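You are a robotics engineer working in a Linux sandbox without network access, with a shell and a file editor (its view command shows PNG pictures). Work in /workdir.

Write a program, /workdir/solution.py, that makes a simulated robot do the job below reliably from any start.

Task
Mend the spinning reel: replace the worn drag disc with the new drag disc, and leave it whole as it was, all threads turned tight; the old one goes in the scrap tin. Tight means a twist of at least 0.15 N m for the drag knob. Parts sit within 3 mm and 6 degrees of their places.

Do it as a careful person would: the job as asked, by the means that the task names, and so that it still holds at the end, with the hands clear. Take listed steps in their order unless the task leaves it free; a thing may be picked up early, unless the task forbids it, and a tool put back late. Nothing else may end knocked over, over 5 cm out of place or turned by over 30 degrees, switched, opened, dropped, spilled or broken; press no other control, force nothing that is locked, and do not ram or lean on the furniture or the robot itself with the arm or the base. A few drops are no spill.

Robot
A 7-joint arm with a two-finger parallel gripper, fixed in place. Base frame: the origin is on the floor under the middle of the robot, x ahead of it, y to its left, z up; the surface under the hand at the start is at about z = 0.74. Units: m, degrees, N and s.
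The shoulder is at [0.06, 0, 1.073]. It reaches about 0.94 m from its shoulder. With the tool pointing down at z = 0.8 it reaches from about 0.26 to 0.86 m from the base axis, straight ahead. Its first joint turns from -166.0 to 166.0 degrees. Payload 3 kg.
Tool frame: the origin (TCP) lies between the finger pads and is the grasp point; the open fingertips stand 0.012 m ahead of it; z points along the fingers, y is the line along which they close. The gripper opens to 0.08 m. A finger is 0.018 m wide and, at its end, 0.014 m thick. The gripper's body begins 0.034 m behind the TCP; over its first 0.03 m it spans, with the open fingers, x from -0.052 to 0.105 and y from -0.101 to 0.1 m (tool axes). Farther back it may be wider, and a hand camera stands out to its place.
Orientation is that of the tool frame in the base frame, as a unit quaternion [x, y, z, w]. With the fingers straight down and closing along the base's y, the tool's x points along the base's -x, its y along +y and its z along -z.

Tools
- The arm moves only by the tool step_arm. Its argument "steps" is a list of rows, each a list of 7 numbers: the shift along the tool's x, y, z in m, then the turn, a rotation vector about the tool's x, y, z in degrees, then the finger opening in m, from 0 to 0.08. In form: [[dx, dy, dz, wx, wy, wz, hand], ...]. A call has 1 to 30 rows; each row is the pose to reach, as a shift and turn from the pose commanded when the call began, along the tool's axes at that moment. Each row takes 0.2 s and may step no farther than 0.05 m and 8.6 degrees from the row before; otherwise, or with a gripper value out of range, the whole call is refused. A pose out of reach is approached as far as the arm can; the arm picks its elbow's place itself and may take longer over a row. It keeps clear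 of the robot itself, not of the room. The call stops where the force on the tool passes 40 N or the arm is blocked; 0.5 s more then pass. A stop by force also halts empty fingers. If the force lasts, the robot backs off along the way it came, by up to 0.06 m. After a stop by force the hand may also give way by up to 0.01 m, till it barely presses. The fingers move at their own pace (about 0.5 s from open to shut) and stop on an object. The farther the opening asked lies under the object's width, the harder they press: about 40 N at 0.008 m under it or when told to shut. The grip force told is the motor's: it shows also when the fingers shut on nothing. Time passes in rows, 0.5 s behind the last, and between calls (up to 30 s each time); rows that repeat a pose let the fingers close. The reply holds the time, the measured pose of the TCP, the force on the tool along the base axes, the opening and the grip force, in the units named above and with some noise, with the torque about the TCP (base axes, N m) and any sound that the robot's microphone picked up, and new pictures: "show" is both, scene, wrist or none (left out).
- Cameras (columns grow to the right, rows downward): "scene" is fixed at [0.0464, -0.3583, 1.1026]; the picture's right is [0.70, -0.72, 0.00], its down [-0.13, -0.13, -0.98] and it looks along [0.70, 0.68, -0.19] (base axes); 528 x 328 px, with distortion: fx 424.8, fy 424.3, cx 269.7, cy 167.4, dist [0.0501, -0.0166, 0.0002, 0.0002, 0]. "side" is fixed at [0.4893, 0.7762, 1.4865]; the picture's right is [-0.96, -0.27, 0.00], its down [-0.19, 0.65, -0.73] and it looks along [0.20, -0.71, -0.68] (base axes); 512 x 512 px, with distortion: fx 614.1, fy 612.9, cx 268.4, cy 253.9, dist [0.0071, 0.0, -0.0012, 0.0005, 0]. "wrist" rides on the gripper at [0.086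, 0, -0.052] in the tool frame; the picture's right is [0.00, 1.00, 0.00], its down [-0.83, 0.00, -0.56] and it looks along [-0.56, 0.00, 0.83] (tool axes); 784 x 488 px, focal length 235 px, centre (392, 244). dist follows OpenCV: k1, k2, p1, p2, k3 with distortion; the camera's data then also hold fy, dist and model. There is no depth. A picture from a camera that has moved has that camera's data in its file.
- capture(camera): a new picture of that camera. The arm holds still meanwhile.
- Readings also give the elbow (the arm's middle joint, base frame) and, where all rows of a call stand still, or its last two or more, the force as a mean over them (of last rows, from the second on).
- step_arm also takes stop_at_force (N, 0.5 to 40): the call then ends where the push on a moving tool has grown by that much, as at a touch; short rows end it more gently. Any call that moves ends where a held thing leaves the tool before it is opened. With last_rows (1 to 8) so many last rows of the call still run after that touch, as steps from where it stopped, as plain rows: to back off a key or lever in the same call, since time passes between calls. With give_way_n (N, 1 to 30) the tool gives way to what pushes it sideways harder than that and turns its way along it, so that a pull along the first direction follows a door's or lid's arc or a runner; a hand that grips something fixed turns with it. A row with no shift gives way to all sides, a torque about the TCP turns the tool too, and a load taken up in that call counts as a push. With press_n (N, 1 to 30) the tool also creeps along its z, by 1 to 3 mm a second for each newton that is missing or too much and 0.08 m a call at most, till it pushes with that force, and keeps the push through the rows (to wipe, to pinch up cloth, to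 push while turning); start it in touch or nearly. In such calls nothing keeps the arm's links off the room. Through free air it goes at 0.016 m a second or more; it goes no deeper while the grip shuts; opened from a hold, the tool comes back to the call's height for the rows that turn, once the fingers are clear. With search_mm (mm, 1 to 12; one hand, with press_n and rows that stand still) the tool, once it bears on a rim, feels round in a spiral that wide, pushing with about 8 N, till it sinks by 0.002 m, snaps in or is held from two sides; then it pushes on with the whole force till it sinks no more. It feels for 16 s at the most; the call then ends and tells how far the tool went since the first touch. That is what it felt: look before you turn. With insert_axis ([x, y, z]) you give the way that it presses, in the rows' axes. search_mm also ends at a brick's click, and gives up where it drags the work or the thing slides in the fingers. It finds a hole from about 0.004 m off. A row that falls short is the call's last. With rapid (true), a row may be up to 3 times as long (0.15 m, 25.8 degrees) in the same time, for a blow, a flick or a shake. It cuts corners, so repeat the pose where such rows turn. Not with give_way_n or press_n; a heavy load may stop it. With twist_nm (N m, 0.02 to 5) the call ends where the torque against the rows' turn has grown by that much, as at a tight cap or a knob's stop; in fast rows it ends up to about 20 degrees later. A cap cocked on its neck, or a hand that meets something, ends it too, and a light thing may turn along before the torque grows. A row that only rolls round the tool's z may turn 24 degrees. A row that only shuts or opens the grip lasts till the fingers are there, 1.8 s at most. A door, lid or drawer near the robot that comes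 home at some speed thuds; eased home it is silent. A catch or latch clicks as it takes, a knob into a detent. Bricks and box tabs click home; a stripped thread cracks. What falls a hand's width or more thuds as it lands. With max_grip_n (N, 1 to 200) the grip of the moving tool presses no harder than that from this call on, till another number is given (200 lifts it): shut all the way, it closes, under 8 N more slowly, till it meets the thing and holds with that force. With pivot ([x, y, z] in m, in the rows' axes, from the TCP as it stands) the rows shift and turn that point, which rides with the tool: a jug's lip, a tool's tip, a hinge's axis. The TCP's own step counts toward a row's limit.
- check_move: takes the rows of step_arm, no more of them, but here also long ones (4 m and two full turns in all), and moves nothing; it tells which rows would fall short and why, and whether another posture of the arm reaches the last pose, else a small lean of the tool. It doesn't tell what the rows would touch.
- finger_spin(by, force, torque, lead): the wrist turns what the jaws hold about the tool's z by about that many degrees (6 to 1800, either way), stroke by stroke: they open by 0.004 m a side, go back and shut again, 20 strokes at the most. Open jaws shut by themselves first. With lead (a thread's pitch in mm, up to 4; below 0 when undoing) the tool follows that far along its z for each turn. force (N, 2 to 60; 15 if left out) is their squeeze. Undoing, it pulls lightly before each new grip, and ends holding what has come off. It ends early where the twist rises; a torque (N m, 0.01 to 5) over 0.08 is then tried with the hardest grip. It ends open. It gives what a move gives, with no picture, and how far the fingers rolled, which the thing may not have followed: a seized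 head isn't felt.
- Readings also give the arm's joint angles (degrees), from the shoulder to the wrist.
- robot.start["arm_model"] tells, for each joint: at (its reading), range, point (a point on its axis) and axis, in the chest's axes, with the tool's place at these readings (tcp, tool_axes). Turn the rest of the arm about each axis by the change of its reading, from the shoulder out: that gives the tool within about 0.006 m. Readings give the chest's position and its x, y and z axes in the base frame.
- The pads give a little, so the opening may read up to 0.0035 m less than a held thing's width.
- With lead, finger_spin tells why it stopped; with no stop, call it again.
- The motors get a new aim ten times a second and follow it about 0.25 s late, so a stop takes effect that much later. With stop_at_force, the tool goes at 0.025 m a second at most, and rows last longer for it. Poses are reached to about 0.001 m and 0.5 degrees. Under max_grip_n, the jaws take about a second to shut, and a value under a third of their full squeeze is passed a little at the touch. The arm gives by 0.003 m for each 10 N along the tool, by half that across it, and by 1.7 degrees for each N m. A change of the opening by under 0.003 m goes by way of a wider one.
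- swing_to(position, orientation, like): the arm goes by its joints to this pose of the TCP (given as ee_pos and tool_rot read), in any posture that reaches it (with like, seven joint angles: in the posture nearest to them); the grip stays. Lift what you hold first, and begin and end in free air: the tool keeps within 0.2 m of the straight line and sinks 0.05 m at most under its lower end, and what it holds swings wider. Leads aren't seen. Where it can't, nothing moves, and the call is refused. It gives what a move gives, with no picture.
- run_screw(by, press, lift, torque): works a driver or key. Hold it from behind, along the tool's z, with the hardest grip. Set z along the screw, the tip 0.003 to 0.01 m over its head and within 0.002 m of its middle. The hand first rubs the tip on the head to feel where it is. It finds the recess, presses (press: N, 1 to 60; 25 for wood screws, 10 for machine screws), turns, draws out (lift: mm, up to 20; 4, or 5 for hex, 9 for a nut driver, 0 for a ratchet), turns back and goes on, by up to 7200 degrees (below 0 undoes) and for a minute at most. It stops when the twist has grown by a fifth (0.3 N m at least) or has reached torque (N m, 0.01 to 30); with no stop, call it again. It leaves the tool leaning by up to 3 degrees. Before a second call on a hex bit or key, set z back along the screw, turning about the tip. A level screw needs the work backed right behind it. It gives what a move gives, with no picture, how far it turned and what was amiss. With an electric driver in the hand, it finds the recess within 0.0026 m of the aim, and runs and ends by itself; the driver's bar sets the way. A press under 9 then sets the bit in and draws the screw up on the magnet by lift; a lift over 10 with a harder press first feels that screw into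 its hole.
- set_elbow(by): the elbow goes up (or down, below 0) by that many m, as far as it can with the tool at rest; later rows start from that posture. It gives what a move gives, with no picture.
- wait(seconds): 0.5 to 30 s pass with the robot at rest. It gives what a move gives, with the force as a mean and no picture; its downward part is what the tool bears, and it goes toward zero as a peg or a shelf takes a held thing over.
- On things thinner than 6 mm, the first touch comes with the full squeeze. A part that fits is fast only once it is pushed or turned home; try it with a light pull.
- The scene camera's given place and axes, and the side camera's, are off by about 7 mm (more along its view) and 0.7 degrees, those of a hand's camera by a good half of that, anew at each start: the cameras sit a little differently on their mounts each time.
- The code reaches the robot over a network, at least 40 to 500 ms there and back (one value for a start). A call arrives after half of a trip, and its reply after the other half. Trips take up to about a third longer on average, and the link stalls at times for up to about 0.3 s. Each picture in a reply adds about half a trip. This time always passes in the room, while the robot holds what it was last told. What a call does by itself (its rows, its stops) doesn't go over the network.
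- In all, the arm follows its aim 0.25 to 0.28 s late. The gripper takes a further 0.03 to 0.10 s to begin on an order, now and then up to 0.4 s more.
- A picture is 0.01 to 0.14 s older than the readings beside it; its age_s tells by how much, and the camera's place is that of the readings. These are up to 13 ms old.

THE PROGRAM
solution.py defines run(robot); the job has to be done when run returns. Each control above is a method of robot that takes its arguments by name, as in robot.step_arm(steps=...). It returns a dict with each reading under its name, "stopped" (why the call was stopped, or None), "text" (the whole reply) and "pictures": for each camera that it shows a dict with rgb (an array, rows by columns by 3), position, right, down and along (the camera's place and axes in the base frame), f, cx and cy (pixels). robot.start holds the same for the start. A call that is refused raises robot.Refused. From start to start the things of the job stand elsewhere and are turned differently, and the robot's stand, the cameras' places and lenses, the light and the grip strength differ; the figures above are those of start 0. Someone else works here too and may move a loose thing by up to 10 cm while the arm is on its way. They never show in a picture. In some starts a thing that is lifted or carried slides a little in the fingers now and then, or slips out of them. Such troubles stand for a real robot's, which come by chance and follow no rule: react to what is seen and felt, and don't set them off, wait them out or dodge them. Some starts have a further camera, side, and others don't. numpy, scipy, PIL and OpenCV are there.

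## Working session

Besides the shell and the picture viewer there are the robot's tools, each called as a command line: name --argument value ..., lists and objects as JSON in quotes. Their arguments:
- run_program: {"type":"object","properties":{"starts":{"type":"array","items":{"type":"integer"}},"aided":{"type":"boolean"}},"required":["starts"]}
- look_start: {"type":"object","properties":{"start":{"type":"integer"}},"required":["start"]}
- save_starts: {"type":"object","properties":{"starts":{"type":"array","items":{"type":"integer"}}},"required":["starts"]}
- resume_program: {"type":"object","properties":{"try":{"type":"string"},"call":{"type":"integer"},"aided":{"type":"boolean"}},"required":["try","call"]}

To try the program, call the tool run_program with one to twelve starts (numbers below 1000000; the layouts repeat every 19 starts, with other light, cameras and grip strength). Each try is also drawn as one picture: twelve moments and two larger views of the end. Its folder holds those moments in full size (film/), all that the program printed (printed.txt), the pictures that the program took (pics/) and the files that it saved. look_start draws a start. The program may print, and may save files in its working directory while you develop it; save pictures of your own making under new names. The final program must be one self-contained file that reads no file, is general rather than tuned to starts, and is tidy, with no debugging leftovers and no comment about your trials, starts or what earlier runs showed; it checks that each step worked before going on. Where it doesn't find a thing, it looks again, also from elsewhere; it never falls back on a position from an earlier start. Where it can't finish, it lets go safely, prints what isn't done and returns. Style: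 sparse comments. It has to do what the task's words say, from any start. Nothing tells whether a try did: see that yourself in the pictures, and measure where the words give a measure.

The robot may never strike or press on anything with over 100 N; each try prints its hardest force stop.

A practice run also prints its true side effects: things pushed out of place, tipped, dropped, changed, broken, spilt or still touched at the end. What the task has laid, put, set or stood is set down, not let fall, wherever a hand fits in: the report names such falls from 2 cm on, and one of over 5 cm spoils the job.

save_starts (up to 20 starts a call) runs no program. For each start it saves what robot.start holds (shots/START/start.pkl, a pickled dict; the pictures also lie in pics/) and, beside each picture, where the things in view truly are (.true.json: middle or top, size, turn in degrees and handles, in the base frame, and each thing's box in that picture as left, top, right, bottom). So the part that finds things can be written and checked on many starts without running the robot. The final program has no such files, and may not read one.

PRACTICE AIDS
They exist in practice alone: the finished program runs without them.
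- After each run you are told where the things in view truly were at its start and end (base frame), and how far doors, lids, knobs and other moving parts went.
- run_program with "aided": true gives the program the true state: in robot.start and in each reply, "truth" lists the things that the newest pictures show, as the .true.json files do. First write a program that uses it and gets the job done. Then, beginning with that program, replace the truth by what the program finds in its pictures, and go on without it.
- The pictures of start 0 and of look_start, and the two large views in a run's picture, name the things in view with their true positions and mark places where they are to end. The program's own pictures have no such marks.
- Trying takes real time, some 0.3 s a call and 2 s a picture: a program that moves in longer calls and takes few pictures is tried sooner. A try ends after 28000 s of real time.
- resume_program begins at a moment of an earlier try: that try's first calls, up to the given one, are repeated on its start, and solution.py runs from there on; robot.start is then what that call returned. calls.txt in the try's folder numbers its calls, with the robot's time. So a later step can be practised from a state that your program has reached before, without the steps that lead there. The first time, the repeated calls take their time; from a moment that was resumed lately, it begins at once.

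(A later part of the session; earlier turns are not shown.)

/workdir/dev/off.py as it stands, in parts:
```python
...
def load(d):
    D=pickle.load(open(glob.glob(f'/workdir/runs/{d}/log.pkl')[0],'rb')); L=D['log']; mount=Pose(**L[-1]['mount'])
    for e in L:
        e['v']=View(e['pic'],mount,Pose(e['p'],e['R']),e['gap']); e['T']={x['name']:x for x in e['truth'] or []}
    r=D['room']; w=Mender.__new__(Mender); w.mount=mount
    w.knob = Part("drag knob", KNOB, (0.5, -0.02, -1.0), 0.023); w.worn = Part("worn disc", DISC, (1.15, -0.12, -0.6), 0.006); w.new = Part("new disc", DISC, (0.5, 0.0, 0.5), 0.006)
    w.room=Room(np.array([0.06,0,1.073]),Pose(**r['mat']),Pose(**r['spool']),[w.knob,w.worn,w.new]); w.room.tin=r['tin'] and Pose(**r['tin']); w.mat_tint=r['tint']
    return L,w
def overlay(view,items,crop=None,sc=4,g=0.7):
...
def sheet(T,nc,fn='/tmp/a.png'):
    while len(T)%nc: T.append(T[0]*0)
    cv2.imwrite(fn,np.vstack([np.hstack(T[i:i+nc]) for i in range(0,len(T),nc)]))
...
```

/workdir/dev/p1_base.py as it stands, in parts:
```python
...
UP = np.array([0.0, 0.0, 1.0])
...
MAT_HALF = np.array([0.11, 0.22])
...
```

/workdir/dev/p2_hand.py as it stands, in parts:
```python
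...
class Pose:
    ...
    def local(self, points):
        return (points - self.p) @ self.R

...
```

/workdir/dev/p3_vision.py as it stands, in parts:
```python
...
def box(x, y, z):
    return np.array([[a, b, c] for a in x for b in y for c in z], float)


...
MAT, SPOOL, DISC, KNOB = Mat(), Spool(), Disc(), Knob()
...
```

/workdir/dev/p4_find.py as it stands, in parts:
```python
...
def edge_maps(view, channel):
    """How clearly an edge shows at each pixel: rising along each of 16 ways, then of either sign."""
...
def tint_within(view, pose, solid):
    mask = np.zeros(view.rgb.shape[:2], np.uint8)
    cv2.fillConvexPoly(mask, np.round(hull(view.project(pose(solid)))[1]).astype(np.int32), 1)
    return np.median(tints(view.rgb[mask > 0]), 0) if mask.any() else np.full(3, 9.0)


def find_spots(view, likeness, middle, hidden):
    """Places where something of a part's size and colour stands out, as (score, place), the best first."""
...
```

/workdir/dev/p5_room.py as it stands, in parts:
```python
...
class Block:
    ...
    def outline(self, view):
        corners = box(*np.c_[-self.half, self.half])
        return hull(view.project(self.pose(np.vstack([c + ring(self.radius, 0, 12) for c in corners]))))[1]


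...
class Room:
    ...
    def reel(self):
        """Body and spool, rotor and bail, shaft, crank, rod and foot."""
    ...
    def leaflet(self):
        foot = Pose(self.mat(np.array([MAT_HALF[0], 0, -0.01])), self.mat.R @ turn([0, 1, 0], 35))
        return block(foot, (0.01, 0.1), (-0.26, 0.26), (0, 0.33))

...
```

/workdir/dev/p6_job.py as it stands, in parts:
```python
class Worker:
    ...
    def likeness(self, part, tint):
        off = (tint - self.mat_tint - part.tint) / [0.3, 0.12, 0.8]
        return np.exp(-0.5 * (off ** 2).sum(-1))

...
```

run_program --starts '[1,3,4,5,8,10,11,12,13,14,15,17]' --aided true

```text
start 1: the program ran to its end; ended at 689 s after 393 calls; force stops 0; side effects: none; picture: runs/023_start1/film.png
truly, at the start (base frame, m): reel spool middle [0.705, 0.2, 0.869], turned -90.0 degrees; new drag disc middle [0.617, 0.314, 0.756], turned 70.0 degrees; drag knob middle [0.705, 0.2, 0.913], turned -90.0 degrees; worn drag disc middle [0.705, 0.2, 0.896], turned -90.0 degrees; scrap tin top [0.785, 0.354, 0.754], turned -47.0 degrees
truly, at the end (base frame, m): reel spool middle [0.707, 0.205, 0.869], turned -91.0 degrees; new drag disc middle [0.707, 0.205, 0.896], turned 110.0 degrees; drag knob middle [0.707, 0.204, 0.913], turned -96.0 degrees; worn drag disc middle [0.788, 0.356, 0.76], turned -94.0 degrees; scrap tin top [0.786, 0.355, 0.754], turned -47.0 degrees; spinning reel middle [0.73, 0.212, 0.83], turned -91.0 degrees; reel board middle [0.721, 0.201, 0.748], turned -90.0 degrees; scrap tin middle [0.786, 0.355, 0.759], turned -47.0 degrees
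The new disc is fitted, the drag knob is tight and the worn disc lies in the scrap tin.
real 629 s cpu 73

start 3: the program ran to its end; ended at 1064 s after 538 calls; force stops 0; side effects: none; picture: runs/023_start3/film.png
truly, at the start (base frame, m): reel spool middle [0.705, 0.15, 0.869], turned -90.0 degrees; new drag disc middle [0.723, 0.336, 0.756], turned 151.0 degrees; drag knob middle [0.705, 0.15, 0.913], turned -90.0 degrees; worn drag disc middle [0.705, 0.15, 0.896], turned -90.0 degrees; scrap tin top [0.68, -0.01, 0.754], turned -90.0 degrees; scrap tin middle [0.68, -0.01, 0.759], turned -90.0 degrees
truly, at the end (base frame, m): reel spool middle [0.704, 0.151, 0.869], turned -90.0 degrees; new drag disc middle [0.704, 0.151, 0.896], turned 141.0 degrees; drag knob middle [0.704, 0.151, 0.913], turned -90.0 degrees; worn drag disc middle [0.68, -0.007, 0.76], turned 43.0 degrees; scrap tin top [0.68, -0.01, 0.754], turned -90.0 degrees; spinning reel middle [0.727, 0.159, 0.83], turned -90.0 degrees; reel board middle [0.72, 0.15, 0.748], turned -90.0 degrees; scrap tin middle [0.68, -0.01, 0.759], turned -90.0 degrees
Slipped worn disc travel [ 0.4 -1.1 68. ]
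Slipped worn disc pick [ 0.2 -2.  50.4]
Slipped new disc travel [ 18.  187.   66.5]
The new disc is fitted, the drag knob is tight and the worn disc lies in the scrap tin.
real 916 s cpu 148

start 4: the program ran to its end; ended at 729 s after 423 calls; force stops 0; side effects: none; picture: runs/023_start4/film.png
truly, at the start (base frame, m): reel spool middle [0.392, 0.605, 0.869], turned -45.0 degrees; new drag disc middle [0.308, 0.569, 0.756], turned -100.0 degrees; drag knob middle [0.392, 0.605, 0.913], turned -45.0 degrees; worn drag disc middle [0.392, 0.605, 0.896], turned -45.0 degrees; scrap tin top [0.488, 0.474, 0.754], turned -45.0 degrees; scrap tin middle [0.488, 0.474, 0.759], turned -45.0 degrees
truly, at the end (base frame, m): reel spool middle [0.392, 0.605, 0.869], turned -45.0 degrees; new drag disc middle [0.392, 0.605, 0.896], turned -99.0 degrees; drag knob middle [0.392, 0.605, 0.913], turned 135.0 degrees; worn drag disc middle [0.487, 0.473, 0.76], turned -89.0 degrees; scrap tin top [0.488, 0.474, 0.754], turned -45.0 degrees; spinning reel middle [0.402, 0.627, 0.83], turned -45.0 degrees; reel board middle [0.403, 0.616, 0.748], turned -45.0 degrees; scrap tin middle [0.488, 0.474, 0.759], turned -45.0 degrees
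The new disc is fitted, the drag knob is tight and the worn disc lies in the scrap tin.
real 689 s cpu 93

start 5: the program did not end by itself; ended at 30 s after 15 calls; force stops 0; side effects: none; picture: runs/023_start5/film.png
truly, at the start (base frame, m): reel spool middle [0.705, 0.1, 0.869], turned -90.0 degrees; new drag disc middle [0.651, 0.259, 0.756], turned -80.0 degrees; drag knob middle [0.705, 0.1, 0.913], turned -90.0 degrees; worn drag disc middle [0.705, 0.1, 0.896], turned -90.0 degrees; scrap tin top [0.68, -0.06, 0.754], turned -90.0 degrees; spinning reel middle [0.728, 0.109, 0.83], turned -90.0 degrees; scrap tin middle [0.68, -0.06, 0.759], turned -90.0 degrees; reel board middle [0.72, 0.1, 0.748], turned -90.0 degrees
truly, at the end (base frame, m): reel spool middle [0.705, 0.1, 0.869], turned -90.0 degrees; new drag disc middle [0.651, 0.259, 0.756], turned -80.0 degrees; drag knob middle [0.705, 0.1, 0.913], turned -90.0 degrees; worn drag disc middle [0.705, 0.1, 0.896], turned -90.0 degrees; scrap tin top [0.68, -0.06, 0.754], turned -90.0 degrees; spinning reel middle [0.728, 0.109, 0.83], turned -90.0 degrees; reel board middle [0.72, 0.1, 0.748], turned -90.0 degrees; scrap tin middle [0.68, -0.06, 0.759], turned -90.0 degrees; spinning reel leaflet middle [0.997, 0.091, 0.873], turned -95.0 degrees

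start 8: the program ran to its end; ended at 631 s after 238 calls; force stops 0; side effects: none; picture: runs/023_start8/film.png
truly, at the start (base frame, m): reel spool middle [0.534, 0.534, 0.869], turned -45.0 degrees; new drag disc middle [0.368, 0.606, 0.756], turned 140.0 degrees; drag knob middle [0.534, 0.534, 0.913], turned -45.0 degrees; worn drag disc middle [0.534, 0.534, 0.896], turned -45.0 degrees; scrap tin top [0.629, 0.403, 0.754], turned -45.0 degrees; scrap tin middle [0.629, 0.403, 0.759], turned -45.0 degrees
truly, at the end (base frame, m): reel spool middle [0.534, 0.534, 0.869], turned -45.0 degrees; new drag disc middle [0.368, 0.606, 0.756], turned 140.0 degrees; drag knob middle [0.534, 0.534, 0.913], turned -45.0 degrees; worn drag disc middle [0.534, 0.534, 0.896], turned -45.0 degrees; scrap tin top [0.629, 0.403, 0.754], turned -45.0 degrees; spinning reel middle [0.544, 0.556, 0.83], turned -45.0 degrees; reel board middle [0.544, 0.544, 0.748], turned -45.0 degrees; scrap tin middle [0.629, 0.403, 0.759], turned -45.0 degrees
Stopped: the new disc was not found. Not done: find the reel and its parts; take the drag knob off; put the worn disc in the scrap tin; fit the new disc; put the drag knob back; turn the drag knob tight.
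real 578 s cpu 180

start 10: the program ran to its end; ended at 826 s after 424 calls; force stops 0; side effects: none; picture: runs/023_start10/film.png
truly, at the start (base frame, m): reel spool middle [0.534, 0.463, 0.869], turned -45.0 degrees; new drag disc middle [0.481, 0.618, 0.756], turned 127.0 degrees; drag knob middle [0.534, 0.463, 0.913], turned -45.0 degrees; worn drag disc middle [0.534, 0.463, 0.896], turned -45.0 degrees; scrap tin top [0.629, 0.332, 0.754], turned -45.0 degrees
truly, at the end (base frame, m): reel spool middle [0.536, 0.464, 0.869], turned -45.0 degrees; new drag disc middle [0.536, 0.464, 0.896], turned 127.0 degrees; drag knob middle [0.536, 0.464, 0.913], turned 135.0 degrees; worn drag disc middle [0.629, 0.333, 0.76], turned -85.0 degrees; scrap tin top [0.63, 0.333, 0.754], turned -45.0 degrees; spinning reel middle [0.546, 0.486, 0.83], turned -45.0 degrees; reel board middle [0.545, 0.474, 0.748], turned -45.0 degrees; scrap tin middle [0.63, 0.333, 0.759], turned -45.0 degrees
The new disc is fitted, the drag knob is tight and the worn disc lies in the scrap tin.
real 671 s cpu 74

start 11: the program did not end by itself; ended at 32 s after 15 calls; force stops 0; side effects: none; picture: runs/023_start11/film.png
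truly, at the start (base frame, m): reel spool middle [0.805, 0.05, 0.869], turned -90.0 degrees; new drag disc middle [0.719, 0.048, 0.756], turned 27.0 degrees; drag knob middle [0.805, 0.05, 0.913], turned -90.0 degrees; worn drag disc middle [0.805, 0.05, 0.896], turned -90.0 degrees; scrap tin top [0.78, -0.11, 0.754], turned -90.0 degrees
truly, at the end (base frame, m): reel spool middle [0.805, 0.05, 0.869], turned -90.0 degrees; new drag disc middle [0.719, 0.048, 0.756], turned 27.0 degrees; drag knob middle [0.805, 0.05, 0.913], turned -90.0 degrees; worn drag disc middle [0.805, 0.05, 0.896], turned -90.0 degrees; scrap tin top [0.78, -0.11, 0.754], turned -90.0 degrees; spinning reel middle [0.828, 0.059, 0.83], turned -90.0 degrees; reel board middle [0.82, 0.05, 0.748], turned -90.0 degrees; scrap tin middle [0.78, -0.11, 0.759], turned -90.0 degrees; spinning reel leaflet middle [1.075, 0.023, 0.873], turned -85.0 degrees

start 12: the program ran to its end; ended at 764 s after 408 calls; force stops 0; side effects: none; picture: runs/023_start12/film.png
truly, at the start (base frame, m): reel spool middle [0.705, 0.2, 0.869], turned -90.0 degrees; new drag disc middle [0.757, 0.409, 0.756], turned 155.0 degrees; drag knob middle [0.705, 0.2, 0.913], turned -90.0 degrees; worn drag disc middle [0.705, 0.2, 0.896], turned -90.0 degrees; scrap tin top [0.68, 0.04, 0.754], turned -90.0 degrees; scrap tin middle [0.68, 0.04, 0.759], turned -90.0 degrees
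truly, at the end (base frame, m): reel spool middle [0.708, 0.203, 0.869], turned -91.0 degrees; new drag disc middle [0.708, 0.203, 0.896], turned 151.0 degrees; drag knob middle [0.707, 0.203, 0.913], turned -89.0 degrees; worn drag disc middle [0.68, 0.043, 0.76], turned -133.0 degrees; scrap tin top [0.681, 0.041, 0.754], turned -90.0 degrees; spinning reel middle [0.73, 0.211, 0.83], turned -91.0 degrees; reel board middle [0.721, 0.201, 0.748], turned -90.0 degrees; scrap tin middle [0.681, 0.041, 0.759], turned -90.0 degrees
The new disc is fitted, the drag knob is tight and the worn disc lies in the scrap tin.
real 691 s cpu 84

start 13: the program did not end by itself; ended at 55 s after 24 calls; force stops 0; side effects: none; picture: runs/023_start13/film.png
truly, at the start (base frame, m): reel spool middle [0.755, 0.05, 0.869], turned -90.0 degrees; new drag disc middle [0.594, 0.056, 0.746], turned -66.0 degrees; drag knob middle [0.755, 0.05, 0.913], turned -90.0 degrees; worn drag disc middle [0.755, 0.05, 0.896], turned -90.0 degrees; scrap tin top [0.73, -0.11, 0.754], turned -90.0 degrees
truly, at the end (base frame, m): reel spool middle [0.755, 0.05, 0.869], turned -90.0 degrees; new drag disc middle [0.594, 0.056, 0.746], turned -66.0 degrees; drag knob middle [0.755, 0.05, 0.913], turned -90.0 degrees; worn drag disc middle [0.755, 0.05, 0.896], turned -90.0 degrees; scrap tin top [0.73, -0.11, 0.754], turned -90.0 degrees; spinning reel middle [0.778, 0.059, 0.83], turned -90.0 degrees; reel board middle [0.77, 0.05, 0.748], turned -90.0 degrees; scrap tin middle [0.73, -0.11, 0.759], turned -90.0 degrees

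start 14: the program did not end by itself; ended at 30 s after 15 calls; force stops 0; side effects: none; picture: runs/023_start14/film.png
truly, at the start (base frame, m): reel spool middle [0.463, 0.534, 0.869], turned -45.0 degrees; new drag disc middle [0.354, 0.526, 0.756], turned 34.0 degrees; drag knob middle [0.463, 0.534, 0.913], turned -45.0 degrees; worn drag disc middle [0.463, 0.534, 0.896], turned -45.0 degrees; scrap tin top [0.559, 0.403, 0.754], turned -45.0 degrees
truly, at the end (base frame, m): reel spool middle [0.463, 0.534, 0.869], turned -45.0 degrees; new drag disc middle [0.354, 0.526, 0.756], turned 34.0 degrees; drag knob middle [0.463, 0.534, 0.913], turned -45.0 degrees; worn drag disc middle [0.463, 0.534, 0.896], turned -45.0 degrees; scrap tin top [0.559, 0.403, 0.754], turned -45.0 degrees; spinning reel middle [0.473, 0.556, 0.83], turned -45.0 degrees; reel board middle [0.474, 0.544, 0.748], turned -45.0 degrees; scrap tin middle [0.559, 0.403, 0.759], turned -45.0 degrees; spinning reel leaflet middle [0.664, 0.721, 0.873], turned -38.0 degrees

start 15: the program ran to its end; ended at 794 s after 450 calls; force stops 0; side effects: none; picture: runs/023_start15/film.png
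truly, at the start (base frame, m): reel spool middle [0.705, 0.2, 0.869], turned -90.0 degrees; new drag disc middle [0.763, 0.401, 0.756], turned -108.0 degrees; drag knob middle [0.705, 0.2, 0.913], turned -90.0 degrees; worn drag disc middle [0.705, 0.2, 0.896], turned -90.0 degrees; scrap tin top [0.68, 0.04, 0.754], turned -90.0 degrees; scrap tin middle [0.68, 0.04, 0.759], turned -90.0 degrees
truly, at the end (base frame, m): reel spool middle [0.706, 0.206, 0.869], turned -92.0 degrees; new drag disc middle [0.706, 0.206, 0.896], turned -110.0 degrees; drag knob middle [0.706, 0.206, 0.913], turned 89.0 degrees; worn drag disc middle [0.678, 0.038, 0.76], turned -50.0 degrees; scrap tin top [0.681, 0.041, 0.754], turned -90.0 degrees; spinning reel middle [0.729, 0.214, 0.83], turned -92.0 degrees; reel board middle [0.721, 0.201, 0.748], turned -90.0 degrees; scrap tin middle [0.681, 0.041, 0.759], turned -90.0 degrees
The new disc is fitted, the drag knob is tight and the worn disc lies in the scrap tin.
real 785 s cpu 106

start 17: the program ran to its end; ended at 852 s after 451 calls; force stops 0; side effects: none; picture: runs/023_start17/film.png
truly, at the start (base frame, m): reel spool middle [0.755, 0.05, 0.869], turned -90.0 degrees; new drag disc middle [0.673, 0.133, 0.756], turned 120.0 degrees; drag knob middle [0.755, 0.05, 0.913], turned -90.0 degrees; worn drag disc middle [0.755, 0.05, 0.896], turned -90.0 degrees; scrap tin top [0.73, -0.11, 0.754], turned -90.0 degrees
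truly, at the end (base frame, m): reel spool middle [0.757, 0.055, 0.869], turned -92.0 degrees; new drag disc middle [0.757, 0.056, 0.896], turned 124.0 degrees; drag knob middle [0.757, 0.055, 0.913], turned -91.0 degrees; worn drag disc middle [0.732, -0.107, 0.76], turned -135.0 degrees; scrap tin top [0.731, -0.109, 0.754], turned -90.0 degrees; spinning reel middle [0.78, 0.063, 0.83], turned -92.0 degrees; reel board middle [0.771, 0.051, 0.748], turned -90.0 degrees; scrap tin middle [0.731, -0.109, 0.759], turned -90.0 degrees
The new disc is fitted, the drag knob is tight and the worn disc lies in the scrap tin.
real 768 s cpu 90
```

```bash
cd /workdir/runs; free -m; cat /sys/fs/cgroup/memory.max /sys/fs/cgroup/memory.events 2>/dev/null; for s in 5 11 13 14; do echo "== $s"; ls 023_start$s; cat 023_start$s/printed.txt | tail -3; tail -2 023_start$s/steps.txt; tail -2 023_start$s/calls.txt; done; echo; cut -c1-150 023_start8/steps.txt | head -20
```

```text
               total        used        free      shared  buff/cache   available
Mem:            3987         342        3390          13         479        3644
Swap:              0           0           0
== 5
calls.txt
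film
film.png
pics
printed.txt
solution.py
steps.txt
   30 survey [705.2 100.4 889.7] h 0.1  #4
14 29.8 s wait
15 29.8 s capture
== 11
calls.txt
film
film.png
pics
printed.txt
solution.py
steps.txt
   32 survey [804.9  50.  890.3] h -0.2  #4
14 32.0 s wait
15 32.1 s capture
== 13
calls.txt
film
film.png
pics
printed.txt
solution.py
steps.txt
   33 survey [755.   50.  890.2] h -0.1  #4
   33 see_mounted True drag [ 0.1  0.1 22.9] tilt 0 | true tilt 0 [0.1 0.1 0.1] yaw -90 [0.71] #4
23 54.4 s wait
24 54.7 s capture
== 14
calls.txt
film
film.png
pics
printed.txt
solution.py
steps.txt
   30 survey [462.9 533.9 890.9] h 45.0  #4
14 29.8 s wait
15 29.8 s capture

   34 survey [533.8 533.9 890.4] h 45.2  #4
   34 see_mounted True drag [ 0.   0.1 22.9] tilt 0 | true tilt 0 [-0.2 -0.1  0.3] yaw -44 [0.75] #4
   57 recognise NO at [ -83.1 -216.9 -137. ] new  | true tilt 0 [ -65.8  168.4 -134.4] [0.24, 0.25, 0.27, 0.3, 0.29] #7
   72 recognise NO at [ 112.1 -217.4 -137. ] new  | true tilt 0 [ -65.8  168.4 -134.4] [0.29, 0.21, 0.29, 0.22, 0.25] #9
   90 recognise NO at [ 0.  0. 12.] new  | true tilt 0 [ -65.8  168.4 -134.4] [0.5, 0.55, 0.53, 0.53, 0.52] #11
  114 recognise NO at [  55.5 -214.4 -137. ] new  | true tilt 0 [ -65.8  168.4 -134.4] [0.24, 0.22, 0.25, 0.11, 0.23] #14
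  137 recognise NO at [ 120.4  213.9 -137. ] new  | true tilt 0 [ -65.8  168.4 -134.4] [0.4, 0.48, 0.48, 0.38, 0.2] #16
  166 recognise NO at [ 121.5  113.5 -137. ] new  | true tilt 0 [ -65.8  168.4 -134.4] [0.33, 0.29, 0.25, 0.1, 0.1] #19
  182 recognise NO at [  59.5  215.5 -137. ] new  | true tilt 0 [ -65.8  168.4 -134.4] [0.24, 0.27, 0.18, 0.16, 0.2] #21
  206 recognise NO at [  32.9 -214.4 -137. ] new  | true tilt 0 [ -65.8  168.4 -134.4] [0.26, 0.29, 0.28, 0.24, 0.26] #24
  231 recognise NO at [ -83.3  217.3 -137. ] new  | true tilt 0 [ -65.8  168.4 -134.4] [0.3, 0.32, 0.36, 0.35, 0.23] #26
  264 recognise NO at [ -66.3  214.4 -137. ] new  | true tilt 0 [ -65.8  168.4 -134.4] [0.32, 0.32, 0.36, 0.26, 0.23] #29
  282 recognise NO at [  10.   214.2 -137. ] new  | true tilt 0 [ -65.8  168.4 -134.4] [0.23, 0.29, 0.22, 0.2, 0.16] #31
  310 recognise NO at [   3.2 -218.5 -137. ] new  | true tilt 0 [ -65.8  168.4 -134.4] [0.35, 0.28, 0.29, 0.27, 0.34] #35
  331 recognise NO at [ -96.5   49.  -137. ] new  | true tilt 0 [ -65.8  168.4 -134.4] [0.3, 0.32, 0.31, 0.17, 0.29] #37
  353 recognise NO at [ -80.2 -216.9 -137. ] new  | true tilt 0 [ -65.8  168.4 -134.4] [0.23, 0.3, 0.23, 0.29, 0.25] #40
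  368 recognise NO at [ 114.9 -217.4 -137. ] new  | true tilt 0 [ -65.8  168.4 -134.4] [0.3, 0.19, 0.21, 0.27, 0.28] #42
  385 recognise NO at [ 0.  0. 12.] new  | true tilt 0 [ -65.8  168.4 -134.4] [0.52, 0.53, 0.61, 0.58, 0.56] #44
  410 recognise NO at [  56.9 -215.8 -137. ] new  | true tilt 0 [ -65.8  168.4 -134.4] [0.26, 0.16, 0.24, 0.15, 0.25] #47
  434 recognise NO at [ 116.1  218.2 -137. ] new  | true tilt 0 [ -65.8  168.4 -134.4] [0.29, 0.29, 0.3, 0.13, 0.29] #49
```

```bash
cd /workdir/runs; grep -v stroke 023_start3/steps.txt | cut -c1-150 | sed -n 6,50p; grep stroke 023_start17/steps.txt | cut -c1-150
```

```text
  315       stop: row 16: the force on the tool changed b z 0.7630 [-0.4  0.4  1. ] -0.02
  318 lower_and_release True drag [-165.6    0.9 -138.8] tilt 0 | true tilt 0 [-165.3    0.8 -165.4]  #20
  318 take_knob_off == True  #20
  337 recognise worn [0.1 0.1 6. ] tilt 0 | true tilt 0 [ 0.3 -0.   0.5] [0.71, 0.69, 0.68, 0.69, 0.69] #22
  348 still_there True worn [-0.   0.2  6. ] tilt 0 | true tilt 0 [0.2 0.1 0.5] [0.56] #23
  354 still_there True worn [0.1 0.3 6. ] tilt 0 | true tilt 0 [0.3 0.1 0.4] [0.49] #24
  358 still_there True worn [0.2 0.3 5.9] tilt 0 | true tilt 0 [0.4 0.1 0.4] [0.48] #25
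  363 take True yaw 4 lean 0 gap 0.0271 held [0.4 0.  7.6] [0.48] #25
  369       stop: row 5: the held thing left the tool; th z 0.9585 [-1.   0.7 -0.3] 0.02
  369 !! Slipped in travel [ 0.4 -1.1 68. ]
  390 recognise NO at [   3.9 -215.8 -137. ] worn | true tilt 40 [-0.2 -2.9 19.5] [0.37, 0.35, 0.24, 0.24, 0.23] #28
  406 recognise NO at [ -34.1 -215.8 -137. ] worn | true tilt 40 [-0.2 -2.9 19.5] [0.33, 0.26, 0.31, 0.23, 0.27] #30
  420 recognise worn [-0.  -2.7 20.4] tilt 40 | true tilt 40 [0.2 0.1 0.9] [0.75, 0.77, 0.42, 0.41, 0.48] #32
  429 still_there True worn [ 0.6 -2.9 20.3] tilt 40 | true tilt 40 [ 0.8 -0.   0.8] [0.84] #33
  436 still_there True worn [ 0.2 -2.5 20.1] tilt 41 | true tilt 40 [0.5 0.4 0.5] [0.81] #34
  440 still_there True worn [ 0.  -1.8 19.8] tilt 41 | true tilt 40 [0.3 1.1 0.2] [0.78] #35
  443 take True yaw 92 lean 0 gap 0.0268 held [-0.6  0.   3.2] [0.78] #35
  447       stop: row 15: the held thing left the tool; t z 0.9409 [ 0.2 -0.7 -0.1] -0.01
  447 !! Slipped in pick [ 0.2 -2.  50.4]
  471 recognise NO at [  -2.1 -215.8 -137. ] worn | true tilt 90 [ -0.2 -12.9  12.5] [0.36, 0.31, 0.25, 0.21, 0.18] #38
  485 recognise NO at [ -36.1 -215.8 -137. ] worn | true tilt 90 [ -0.2 -12.9  12.5] [0.33, 0.26, 0.31, 0.23, 0.21] #40
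  498 recognise worn [ -0.5 -13.3  13.8] tilt 90 | true tilt 90 [-0.3 -0.4  1.3] [0.66, 0.56, 0.43, 0.33, 0.54] #42
  508 still_there True worn [ -0.6 -13.1  13.7] tilt 91 | true tilt 90 [-0.4 -0.2  1.2] [0.73] #43
  514 still_there True worn [ -0.2 -13.5  13.4] tilt 89 | true tilt 90 [-0.  -0.6  0.8] [0.73] #44
  519 still_there True worn [ -0.3 -13.2  13.1] tilt 89 | true tilt 90 [-0.  -0.4  0.6] [0.73] #45
  522 take True yaw -78 lean 0 gap 0.0267 held [-0.   0.   4.7] [0.73] #45
  541 lower_and_release True worn [-204.6  -98.8 -136.5] tilt 41 | true tilt 90 [-204.4  -85.9 -149.1]  #45
  550 recognise worn [-204.1 -102.6 -144. ] tilt 0 | true tilt 180 [0.  0.3 0.5] [0.79, 0.78, 0.79, 0.79, 0.79] #47
  558 still_there True worn [-203.6 -102.8 -144.1] tilt 0 | true tilt 180 [0.6 0.1 0.4] [0.73] #48
  563 still_there True worn [-203.3 -102.8 -144.2] tilt 0 | true tilt 180 [0.9 0.1 0.2] [0.54] #49
  567 take True yaw -1 lean 0 gap 0.0270 held [-0.2  0.   8. ] [0.54] #49
  576 tin_is_there True [ -24.1 -157.3 -140. ]  #50
  576 measure_held True [-0.7 -0.   8.3] worn [ -22.  -163.6  -95.6] tilt 0 | true tilt 180 [ 1.2 -0.7 -0.2] [0.67, 0.14, 0.14, 0.09] #50
  585       stop: row 15: the force on the tool changed b z 0.7678 [-0.3 -0.3  0.2] -0.01
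  589 lower_and_release True worn [ -23.  -157.3 -130.9] tilt 0 | true tilt 180 [  0.2   5.6 -35.5]  #50
  590 still_there True worn [ -23.1 -157.3 -130.9] tilt 0 | true tilt 180 [ 1.  -0.4 -0.5] [0.67] #51
  594 tin_is_there True [ -21.6 -159.8 -140. ]  #52
  594 scrap_worn_disc == True  #52
  612 recognise new  [  18.5  186.3 -134. ] tilt 0 | true tilt 0 [-0.2  0.1  0.5] [0.84, 0.83, 0.83, 0.82, 0.82] #54
  622 still_there True new  [  19.6  186.4 -134. ] tilt 0 | true tilt 0 [0.8 0.2 0.5] [0.76] #55
  628 still_there True new  [  18.9  186.  -134. ] tilt 0 | true tilt 0 [ 0.2 -0.1  0.5] [0.53] #56
  633 still_there True new  [  18.5  186.2 -134. ] tilt 0 | true tilt 0 [-0.2  0.   0.4] [0.57] #57
  639 take False yaw 1 lean 0 gap 0.0441 held  [0.57] #57
  649 recognise new  [  18.8  186.2 -134. ] tilt 0 | true tilt 0 [0.1 0.  0.5] [0.8, 0.79, 0.8, 0.81, 0.8] #59
  659 still_there True new  [  19.   186.1 -134. ] tilt 0 | true tilt 0 [ 0.3 -0.1  0.5] [0.74] #60
   78   stroke w-134 180/180 spool [754.8  50.3] [0.755, 0.05] from [0.2 0.3] [-0.6  0.4] to [ 0.1 -0.1] [ 0.8 -2.4 -0.3] 
   95   stroke w-134 180/180 spool [754.9  50.2] [0.755, 0.05] from [-0.   0.5] [-0.5  0.1] to [ 0.1 -0.1] [ 1.5 -2.3  0.2] 
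  109   stroke w-134 180/180 spool [754.8  50.4] [0.755, 0.051] from [0.  0.4] [-0.8  0.2] to [ 0.  -0.2] [3.9 1.  0.5] 
  126   stroke w-134 180/180 spool [754.8  50.2] [0.755, 0.05] from [-0.2  0.5] [-0.6 -0.2] to [ 0. -0.] [-3.3 -1.  -0.2] 
  140   stroke w-134 180/180 spool [754.8  50.4] [0.755, 0.05] from [-0.5  0. ] [2.7 0.8] to [-0.4 -0.1] [ 0.4 -1.1  0.2] 
  156   stroke w-134 180/180 spool [754.6  50.6] [0.755, 0.051] from [-0.2 -0.2] [-0.6 -0.3] to [-0.   0.1] [-3.9 -2.3  5.1] 
  175   stroke w-134 180/180 spool [755.   50.6] [0.755, 0.051] from [-0.3  0.6] [-3.1 -0.3] to [ 0.1 -0.2] [-6.2 -3.7  2.7] 
  203   stroke w-133 181/180 spool [755.5  50.9] [0.756, 0.051] from [-0.7  0.4] [-3.1 -0.4] to [-0.9  0.5] [-2.  -3.8 -1. ] 
  217   stroke w-133 180/180 spool [755.3  51.6] [0.755, 0.052] from [-0.4  0.5] [-1.7  1.1] to [-0.1 -0.5] [ 0.  -0.1  0.5] 
  232   stroke w-133 180/180 spool [755.6  51.7] [0.756, 0.052] from [-0.4  0.3] [-1.6 -0.3] to [-0.5 -0.2] [ 0.1 -0.4  0.2] 
  258   stroke w-132 180/180 spool [755.6  51.8] [0.756, 0.052] from [-0.5  0.2] [-3.4 -0.4] to [-0.3  0. ] [-4.8  0.6  1.5] 
  272   stroke w-132 180/180 spool [755.9  51.7] [0.756, 0.052] from [-0.4 -0.3] [-0.5 -0.1] to [-0.5  0.2] [0.  0.6 1.6] 
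  595   stroke w62 179/-179 spool [756.1  51.8] [0.756, 0.052] from [ 0.1 -1.9] [-3.  -0.6] to [-0.1  0. ] [-6.8  1.2  4.2] 
  616   stroke w63 153/-153 spool [756.9  51.3] [0.757, 0.051] from [-0.3 -0.4] [-1.5 -0.5] to [-0.1 -0.4] [-0.9  2.3 -0.5] 
  627   stroke w90 180/-180 spool [757.4  51.7] [0.757, 0.051] from [-0.5 -0.7] [-0.3 -0.4] to [-0.7 -0.4] [-0.3 -2.8  1.4] 
  638   stroke w89 180/-180 spool [757.3  51.7] [0.757, 0.051] from [-1. -0.] [-2.4 -0.8] to [-0.5 -0.3] [-0.1  0.   1.7] 
  655   stroke w90 180/-180 spool [757.2  51.9] [0.757, 0.052] from [-1.2  0.2] [-2.3 -0.8] to [ 0.2 -1.1] [ 2.8 -1.4 -0.8] 
  672   stroke w89 181/-180 spool [757.1  52. ] [0.757, 0.052] from [-0.7 -0.1] [-3.9 -0.8] to [-0.7  0.1] [-5.6  0.4  1.3] 
  685   stroke w89 180/-180 spool [757.   52.5] [0.757, 0.052] from [-0.8 -0. ] [-2.2  0.1] to [-0.1 -0.8] [0.  0.7 0.1] 
  697   stroke w89 180/-180 spool [756.8  53. ] [0.757, 0.053] from [-0.7 -0.6] [-1.3 -0.6] to [-0.1 -1.1] [ 0.7 -1.9  0.2] 
  716   stroke w88 180/-180 spool [757.   52.7] [0.757, 0.053] from [-0.6 -0.3] [-2.2 -0.9] to [-0.4 -0.5] [-0.6 -0.2 -0.2] 
  730   stroke w89 180/-180 spool [757.1  53.2] [0.757, 0.053] from [-0.8 -0.1] [-3.  -0.2] to [-0.4 -0.3] [-0.2  0.2  0.8] 
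  745   stroke w88 171/-170 spool [757.   53.4] [0.757, 0.053] from [-0.4 -0.3] [-2.7 -0.9] to [-0.  -0.2] [-5.8 -1.  -0.5] 
  764   stroke w98 70/-70 spool [757.3  53.7] [0.757, 0.054] from [-0.7 -0.2] [-2.5 -0.9] to [-0.7 -0.3] [-3.4 -0.1  0.5] 
  783   stroke w28 70/-70 spool [757.2  54.2] [0.757, 0.054] from [-0.4 -0.1] [-1.8  0.2] to [-0.2  0.1] [ 0.6 -0.4 -2.5] 
  797   stroke w-42 70/-70 spool [757.3  54.8] [0.757, 0.055] from [-0.2 -0.3] [ 0.1 -1.7] to [-0.4 -0.5] [-3.3 -4.2  2.6] 
  820   stroke w69 28/-70 spool [757.2  55.3] [0.757, 0.055] from [-0.7 -0.4] [-1.  -0.5] to [-0.5 -0.2] [-0.9  0.5  0.1] STOP
  827   stroke w41 1/-70 spool [757.3  55.5] [0.757, 0.055] from [-0.5  0.6] [0.6 1.3] to [-0.4  0.4] [0.2 1.4 0.6] STOP
```

```bash
cd /workdir/dev; cat > u7.py <<'E'
from off import *
import resource
L,w=load('023_start8'); room=w.room
print(resource.getrusage(0).ru_maxrss/1e3)
edge_maps(L[5]['v'],'colour'); print(resource.getrusage(0).ru_maxrss/1e3)
print('mat',w.mat_tint)
T=[]
for i in (5,12):
    v=L[i]['v']; t=L[i]['T']['new drag disc']; pose=Pose(np.array(t['centre']),np.eye(3))
    print(i,L[i]['tag'],tint_within(v,pose,DISC.body)-w.mat_tint, tint_within(v,room.mat,box(*np.c_[-MAT_HALF, MAT_HALF], [0])))
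    hidden = [b.outline(v) for b in room.reel() + [room.leaflet()]]
    sp=find_spots(v, lambda tint: w.likeness(w.new, tint), room.mat.p + 0.003 * UP, hidden); print(resource.getrusage(0).ru_maxrss/1e3)
    print([(round(float(s),2),np.round(room.spool.local(p)[:2]*1000)) for s,p in sp[:6]])
    T.append(overlay(v,[(DISC,pose)],sc=1,g=1))
sheet(T,2)
E
python3 u7.py
```

```text
495.168
856.776
mat [-0.19  0.04  4.71]
5 None [ 0.19 -0.04  0.85] [-0.19  0.04  4.78]
856.776
[(0.85, array([ -83., -217.])), (0.72, array([ 112., -217.])), (0.72, array([  26., -216.])), (0.68, array([109., 217.])), (0.66, array([-88., 216.])), (0.53, array([-64., 172.]))]
12 None [ 0.19 -0.04  0.86] [-0.18  0.04  4.82]
856.776
[(0.97, array([ -83., -214.])), (0.88, array([  56., -214.])), (0.7, array([120., 214.])), (0.68, array([120., -15.])), (0.65, array([ 119., -196.])), (0.65, array([ 121., -110.]))]
```

View /tmp/a.png

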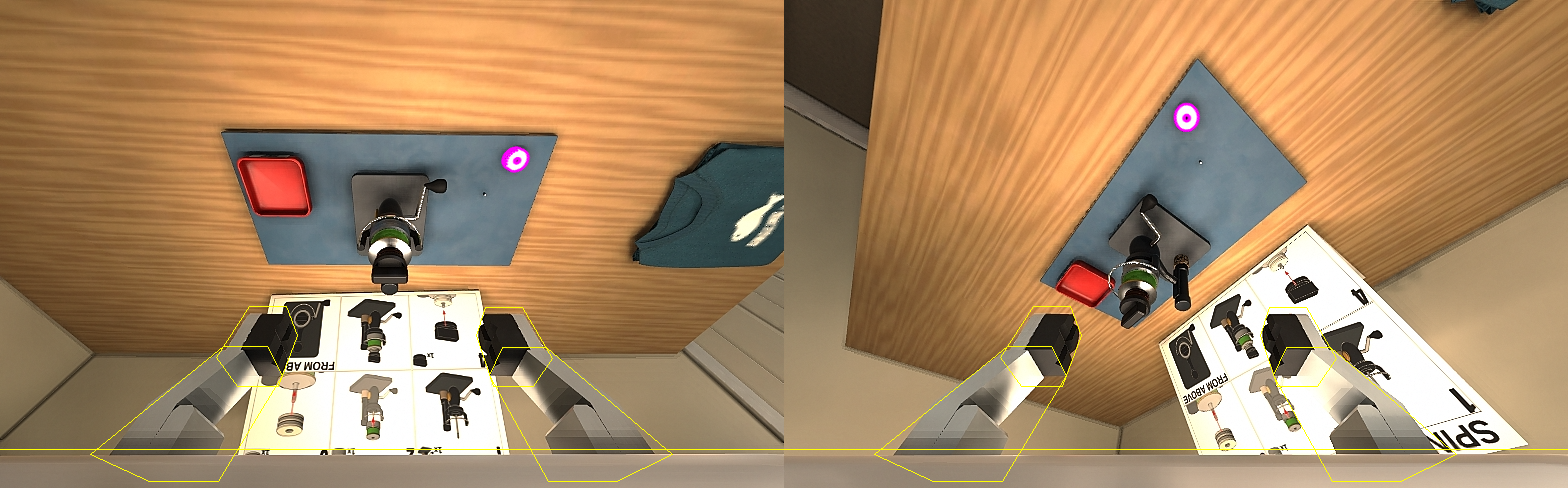

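```bash
cd /workdir/dev; ls; wc -l p*.py; cat p1_base.py p2_hand.py
```

```text
build.sh
c1.py
dbg.py
dbg2.py
e1.py
e10.py
e11.py
e2.py
e3.py
e4.py
e5.py
e6.py
e7.py
e8.py
e9.py
lib0.py
mont.py
off.py
p1_base.py
p2_hand.py
p3_vision.py
p4_find.py
p5_room.py
p6_job.py
p7_mend.py
t1.py
t10.py
t2.py
t3.py
t4.py
t5.py
t6.py
t7.py
t8.py
t9.py
tiles.py
u1.py
u2.py
u3.py
u4.py
u5.py
u6.py
u7.py
x1.py
x2.py
   81 p1_base.py
  142 p2_hand.py
  271 p3_vision.py
  123 p4_find.py
  217 p5_room.py
  302 p6_job.py
  262 p7_mend.py
 1398 total
"""Replace the worn drag disc of a spinning reel."""
from dataclasses import dataclass
from itertools import chain, combinations, product

import cv2
import numpy as np
from numpy.lib.stride_tricks import sliding_window_view
from scipy.ndimage import map_coordinates
from scipy.optimize import least_squares
from scipy.spatial.transform import Rotation

UP = np.array([0.0, 0.0, 1.0])
FLAT = np.array([1.0, 1.0, 0.0])
MAT_Z = 0.75
MAT_HALF = np.array([0.11, 0.22])
SPOOL_RISE = 0.14
SHAFT_RISE = 0.021
TIGHT = 0.28
TIN_HALF, TIN_HEIGHT = 0.0425, 0.018
PAD = 80
HOVER = 0.035
RIDGE_WIDTH = 0.011
RIDGE_GAPS = (0.007, 0.0135)
PITCH = 0.0008
LEANS = (-48, 30)


class Failed(Exception):
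    """A step could not be finished."""


class Slipped(Exception):
    """The held part left the fingers."""


class Blocked(Exception):
    """The hand met something that it did not expect."""


def unit(v):
    return np.asarray(v, float) / max(np.linalg.norm(v), 1e-12)


def wrap(angle, period=360.0):
    return (angle + period / 2) % period - period / 2


def bearing(v):
    return float(np.degrees(np.arctan2(v[1], v[0])))


def turn(axis, degrees):
    return Rotation.from_rotvec(unit(axis) * np.radians(degrees)).as_matrix()


def tilt_of(v):
    return float(np.degrees(np.arccos(np.clip(v[2], -1, 1))))


def at_height(p, z):
    return np.array([p[0], p[1], z])


def apart(a, b):
    return float(np.hypot(a[0] - b[0], a[1] - b[1]))


def pointing_down(yaw, lean=0.0):
    """Tool axes with the camera looking along yaw; a positive lean lowers the camera."""
    return turn(UP, yaw) @ turn([0, 1, 0], 180 - lean)


def yaw_of(R):
    return bearing(R[:, 1]) - 90


def wrist_angle(tool):
    """How far the last joint is from the middle of its range."""
    return wrap(yaw_of(tool.R) - bearing(tool.p) - 45)


@dataclass
class Pose:
    p: np.ndarray
    R: np.ndarray

    def __call__(self, points):
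        return points @ self.R.T + self.p

    def __matmul__(self, other):
        return Pose(self(other.p), self.R @ other.R)

    def local(self, points):
        return (points - self.p) @ self.R

    def relative(self, other):
        return Pose(self.local(other.p), self.R.T @ other.R)

    def shifted(self, shift):
        return Pose(self.p + shift, self.R)

    def nudged(self, d, frame):
        return Pose(self.p + frame @ d[:3], Rotation.from_rotvec(frame @ d[3:6]).as_matrix() @ self.R)


class Path:
    """The straight way between two tool poses, turning so that the last joint stays in its range."""

    def __init__(self, start, end):
        self.start, self.end = start, end
        self.spin = wrist_angle(end) - wrist_angle(start) + wrap(bearing(end.p) - bearing(start.p))
        self.rest = Rotation.from_matrix((turn(UP, self.spin) @ start.R).T @ end.R).as_rotvec()
        self.length = np.linalg.norm(end.p - start.p)
        self.angle = np.hypot(self.spin, np.degrees(np.linalg.norm(self.rest)))

    def at(self, share):
        R = turn(UP, self.spin * share) @ self.start.R @ Rotation.from_rotvec(self.rest * share).as_matrix()
        return Pose(self.start.p + share * (self.end.p - self.start.p), R)

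    def samples(self):
        count = int(max(self.length / 0.012, self.angle / 6)) + 1
        return [self.at(s) for s in np.linspace(0, 1, count + 1)[1:]]


def tool_of(reply):
    return Pose(np.array(reply["ee_pos"], float), Rotation.from_quat(reply["tool_rot"]).as_matrix())


def row_to(pose):
    return np.r_[pose.p, Rotation.from_matrix(pose.R).as_rotvec(degrees=True)]


class Hand:
    """Moves the tool by absolute poses and keeps track of the pose last commanded."""

    def __init__(self, robot):
        self.robot = robot
        self.opening = 0.08
        self.holding = False
        self.read(robot.start)
        self.aim = self.pose

    def read(self, reply):
        self.pose = tool_of(reply)
        self.gap = reply["finger_gap"]
        self.force = np.array(reply.get("mean force", reply["force"]), float)
        self.torque = np.array(reply["wrist_torque"], float)

    def run_rows(self, rows, free=False, **options):
        """Returns why the call stopped, or None. free says that nothing holds the hand off its aim."""
        reply = self.robot.step_arm(steps=[[*np.round(row, 6).tolist(), self.opening] for row in rows], **options)
        self.read(reply)
        stopped, asked = reply["stopped"], rows[-1]
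        got = row_to(self.aim.relative(self.pose))
        if stopped and asked.any():
            got[5] = asked[5] / 2 + wrap(got[5] - asked[5] / 2)
            weighted = asked * [1e6, 1e6, 1e6, 1, 1, 1]
            asked = asked * (got @ weighted) / (asked @ weighted)
        if "press_n" in options:
            asked = np.r_[got[:2] if "search_mm" in options else asked[:2], got[2], asked[3:]]
        self.aim = self.aim.nudged(np.r_[asked[:3], np.radians(asked[3:])], self.aim.R)
        if np.linalg.norm(self.pose.p - self.aim.p) > 0.006 or (stopped and "row's line" not in stopped):
            self.aim = self.pose
        elif free and not stopped:
            self.aim = Path(self.aim, self.pose).at(0.35)
        self.check_hold(stopped)
        return stopped

    def check_hold(self, stopped=None):
        if self.holding and (self.gap < 0.004 or "left the tool" in (stopped or "")):
            self.holding = False
            raise Slipped

    def wait(self, seconds):
        self.read(self.robot.wait(seconds=seconds))
        self.check_hold()

    def move(self, goal, step=0.04, free=True, **options):
        """A straight move; a fast one eases in and out."""
        path = Path(self.aim, goal)
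        count = int(np.ceil(max(path.length / step, path.angle / 7.5, 1)))
        if count > (22 if step > 0.003 else 29):
            return self.move(path.at(0.5), step, free, **options) or self.move(goal, step, free, **options)
        shares = np.cumsum(np.convolve(np.ones(count), np.hanning(6)[1:-1] if step > 0.003 else [1]))
        rows = [row_to(self.aim.relative(path.at(s / shares[-1]))) for s in shares]
        return self.run_rows(rows + rows[-1:], free, **options)

    def settle(self, goal):
        """Works off what is left of a move's error; the fingers centre the hand along y as they shut."""
        for _ in range(4):
            if (np.abs(goal.local(self.pose.p)[:2]) < [0.0005, 0.001]).all():
                return
            self.move(goal.shifted(0.0015 * UP), 0.001)
            self.move(goal, 0.0005)

    def rise(self, height, step=0.04, **options):
        return self.move(self.aim.shifted(height * UP), step, **options)

    def roll(self, degrees, rate, pitch=0.0, **options):
        """Turns anticlockwise, seen from above, and follows a right-hand thread."""
        angles = np.linspace(0, degrees, int(np.ceil(abs(degrees) / rate)) + 1)[1:]
        return self.run_rows([np.array([0, 0, -pitch * a / 360, 0, 0, -a]) for a in angles], **options)

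    def stay(self, rows=3, **options):
        return self.run_rows([np.zeros(6)] * rows, **options)

    def pull(self, height):
        """Raises the aim a little and returns the force that holds the hand down."""
        self.run_rows([np.array([0, 0, -height, 0, 0, 0])] * 4)
        return -self.force[2]

    def open(self, opening):
        self.opening, self.holding = opening, False
        self.stay()

    def grip(self, least, most):
        """Shuts the fingers; tells whether they hold something of the expected width."""
        self.opening = 0.0
        self.stay(4)
        self.holding = max(least, 0.005) < self.gap < most
        return self.holding
```

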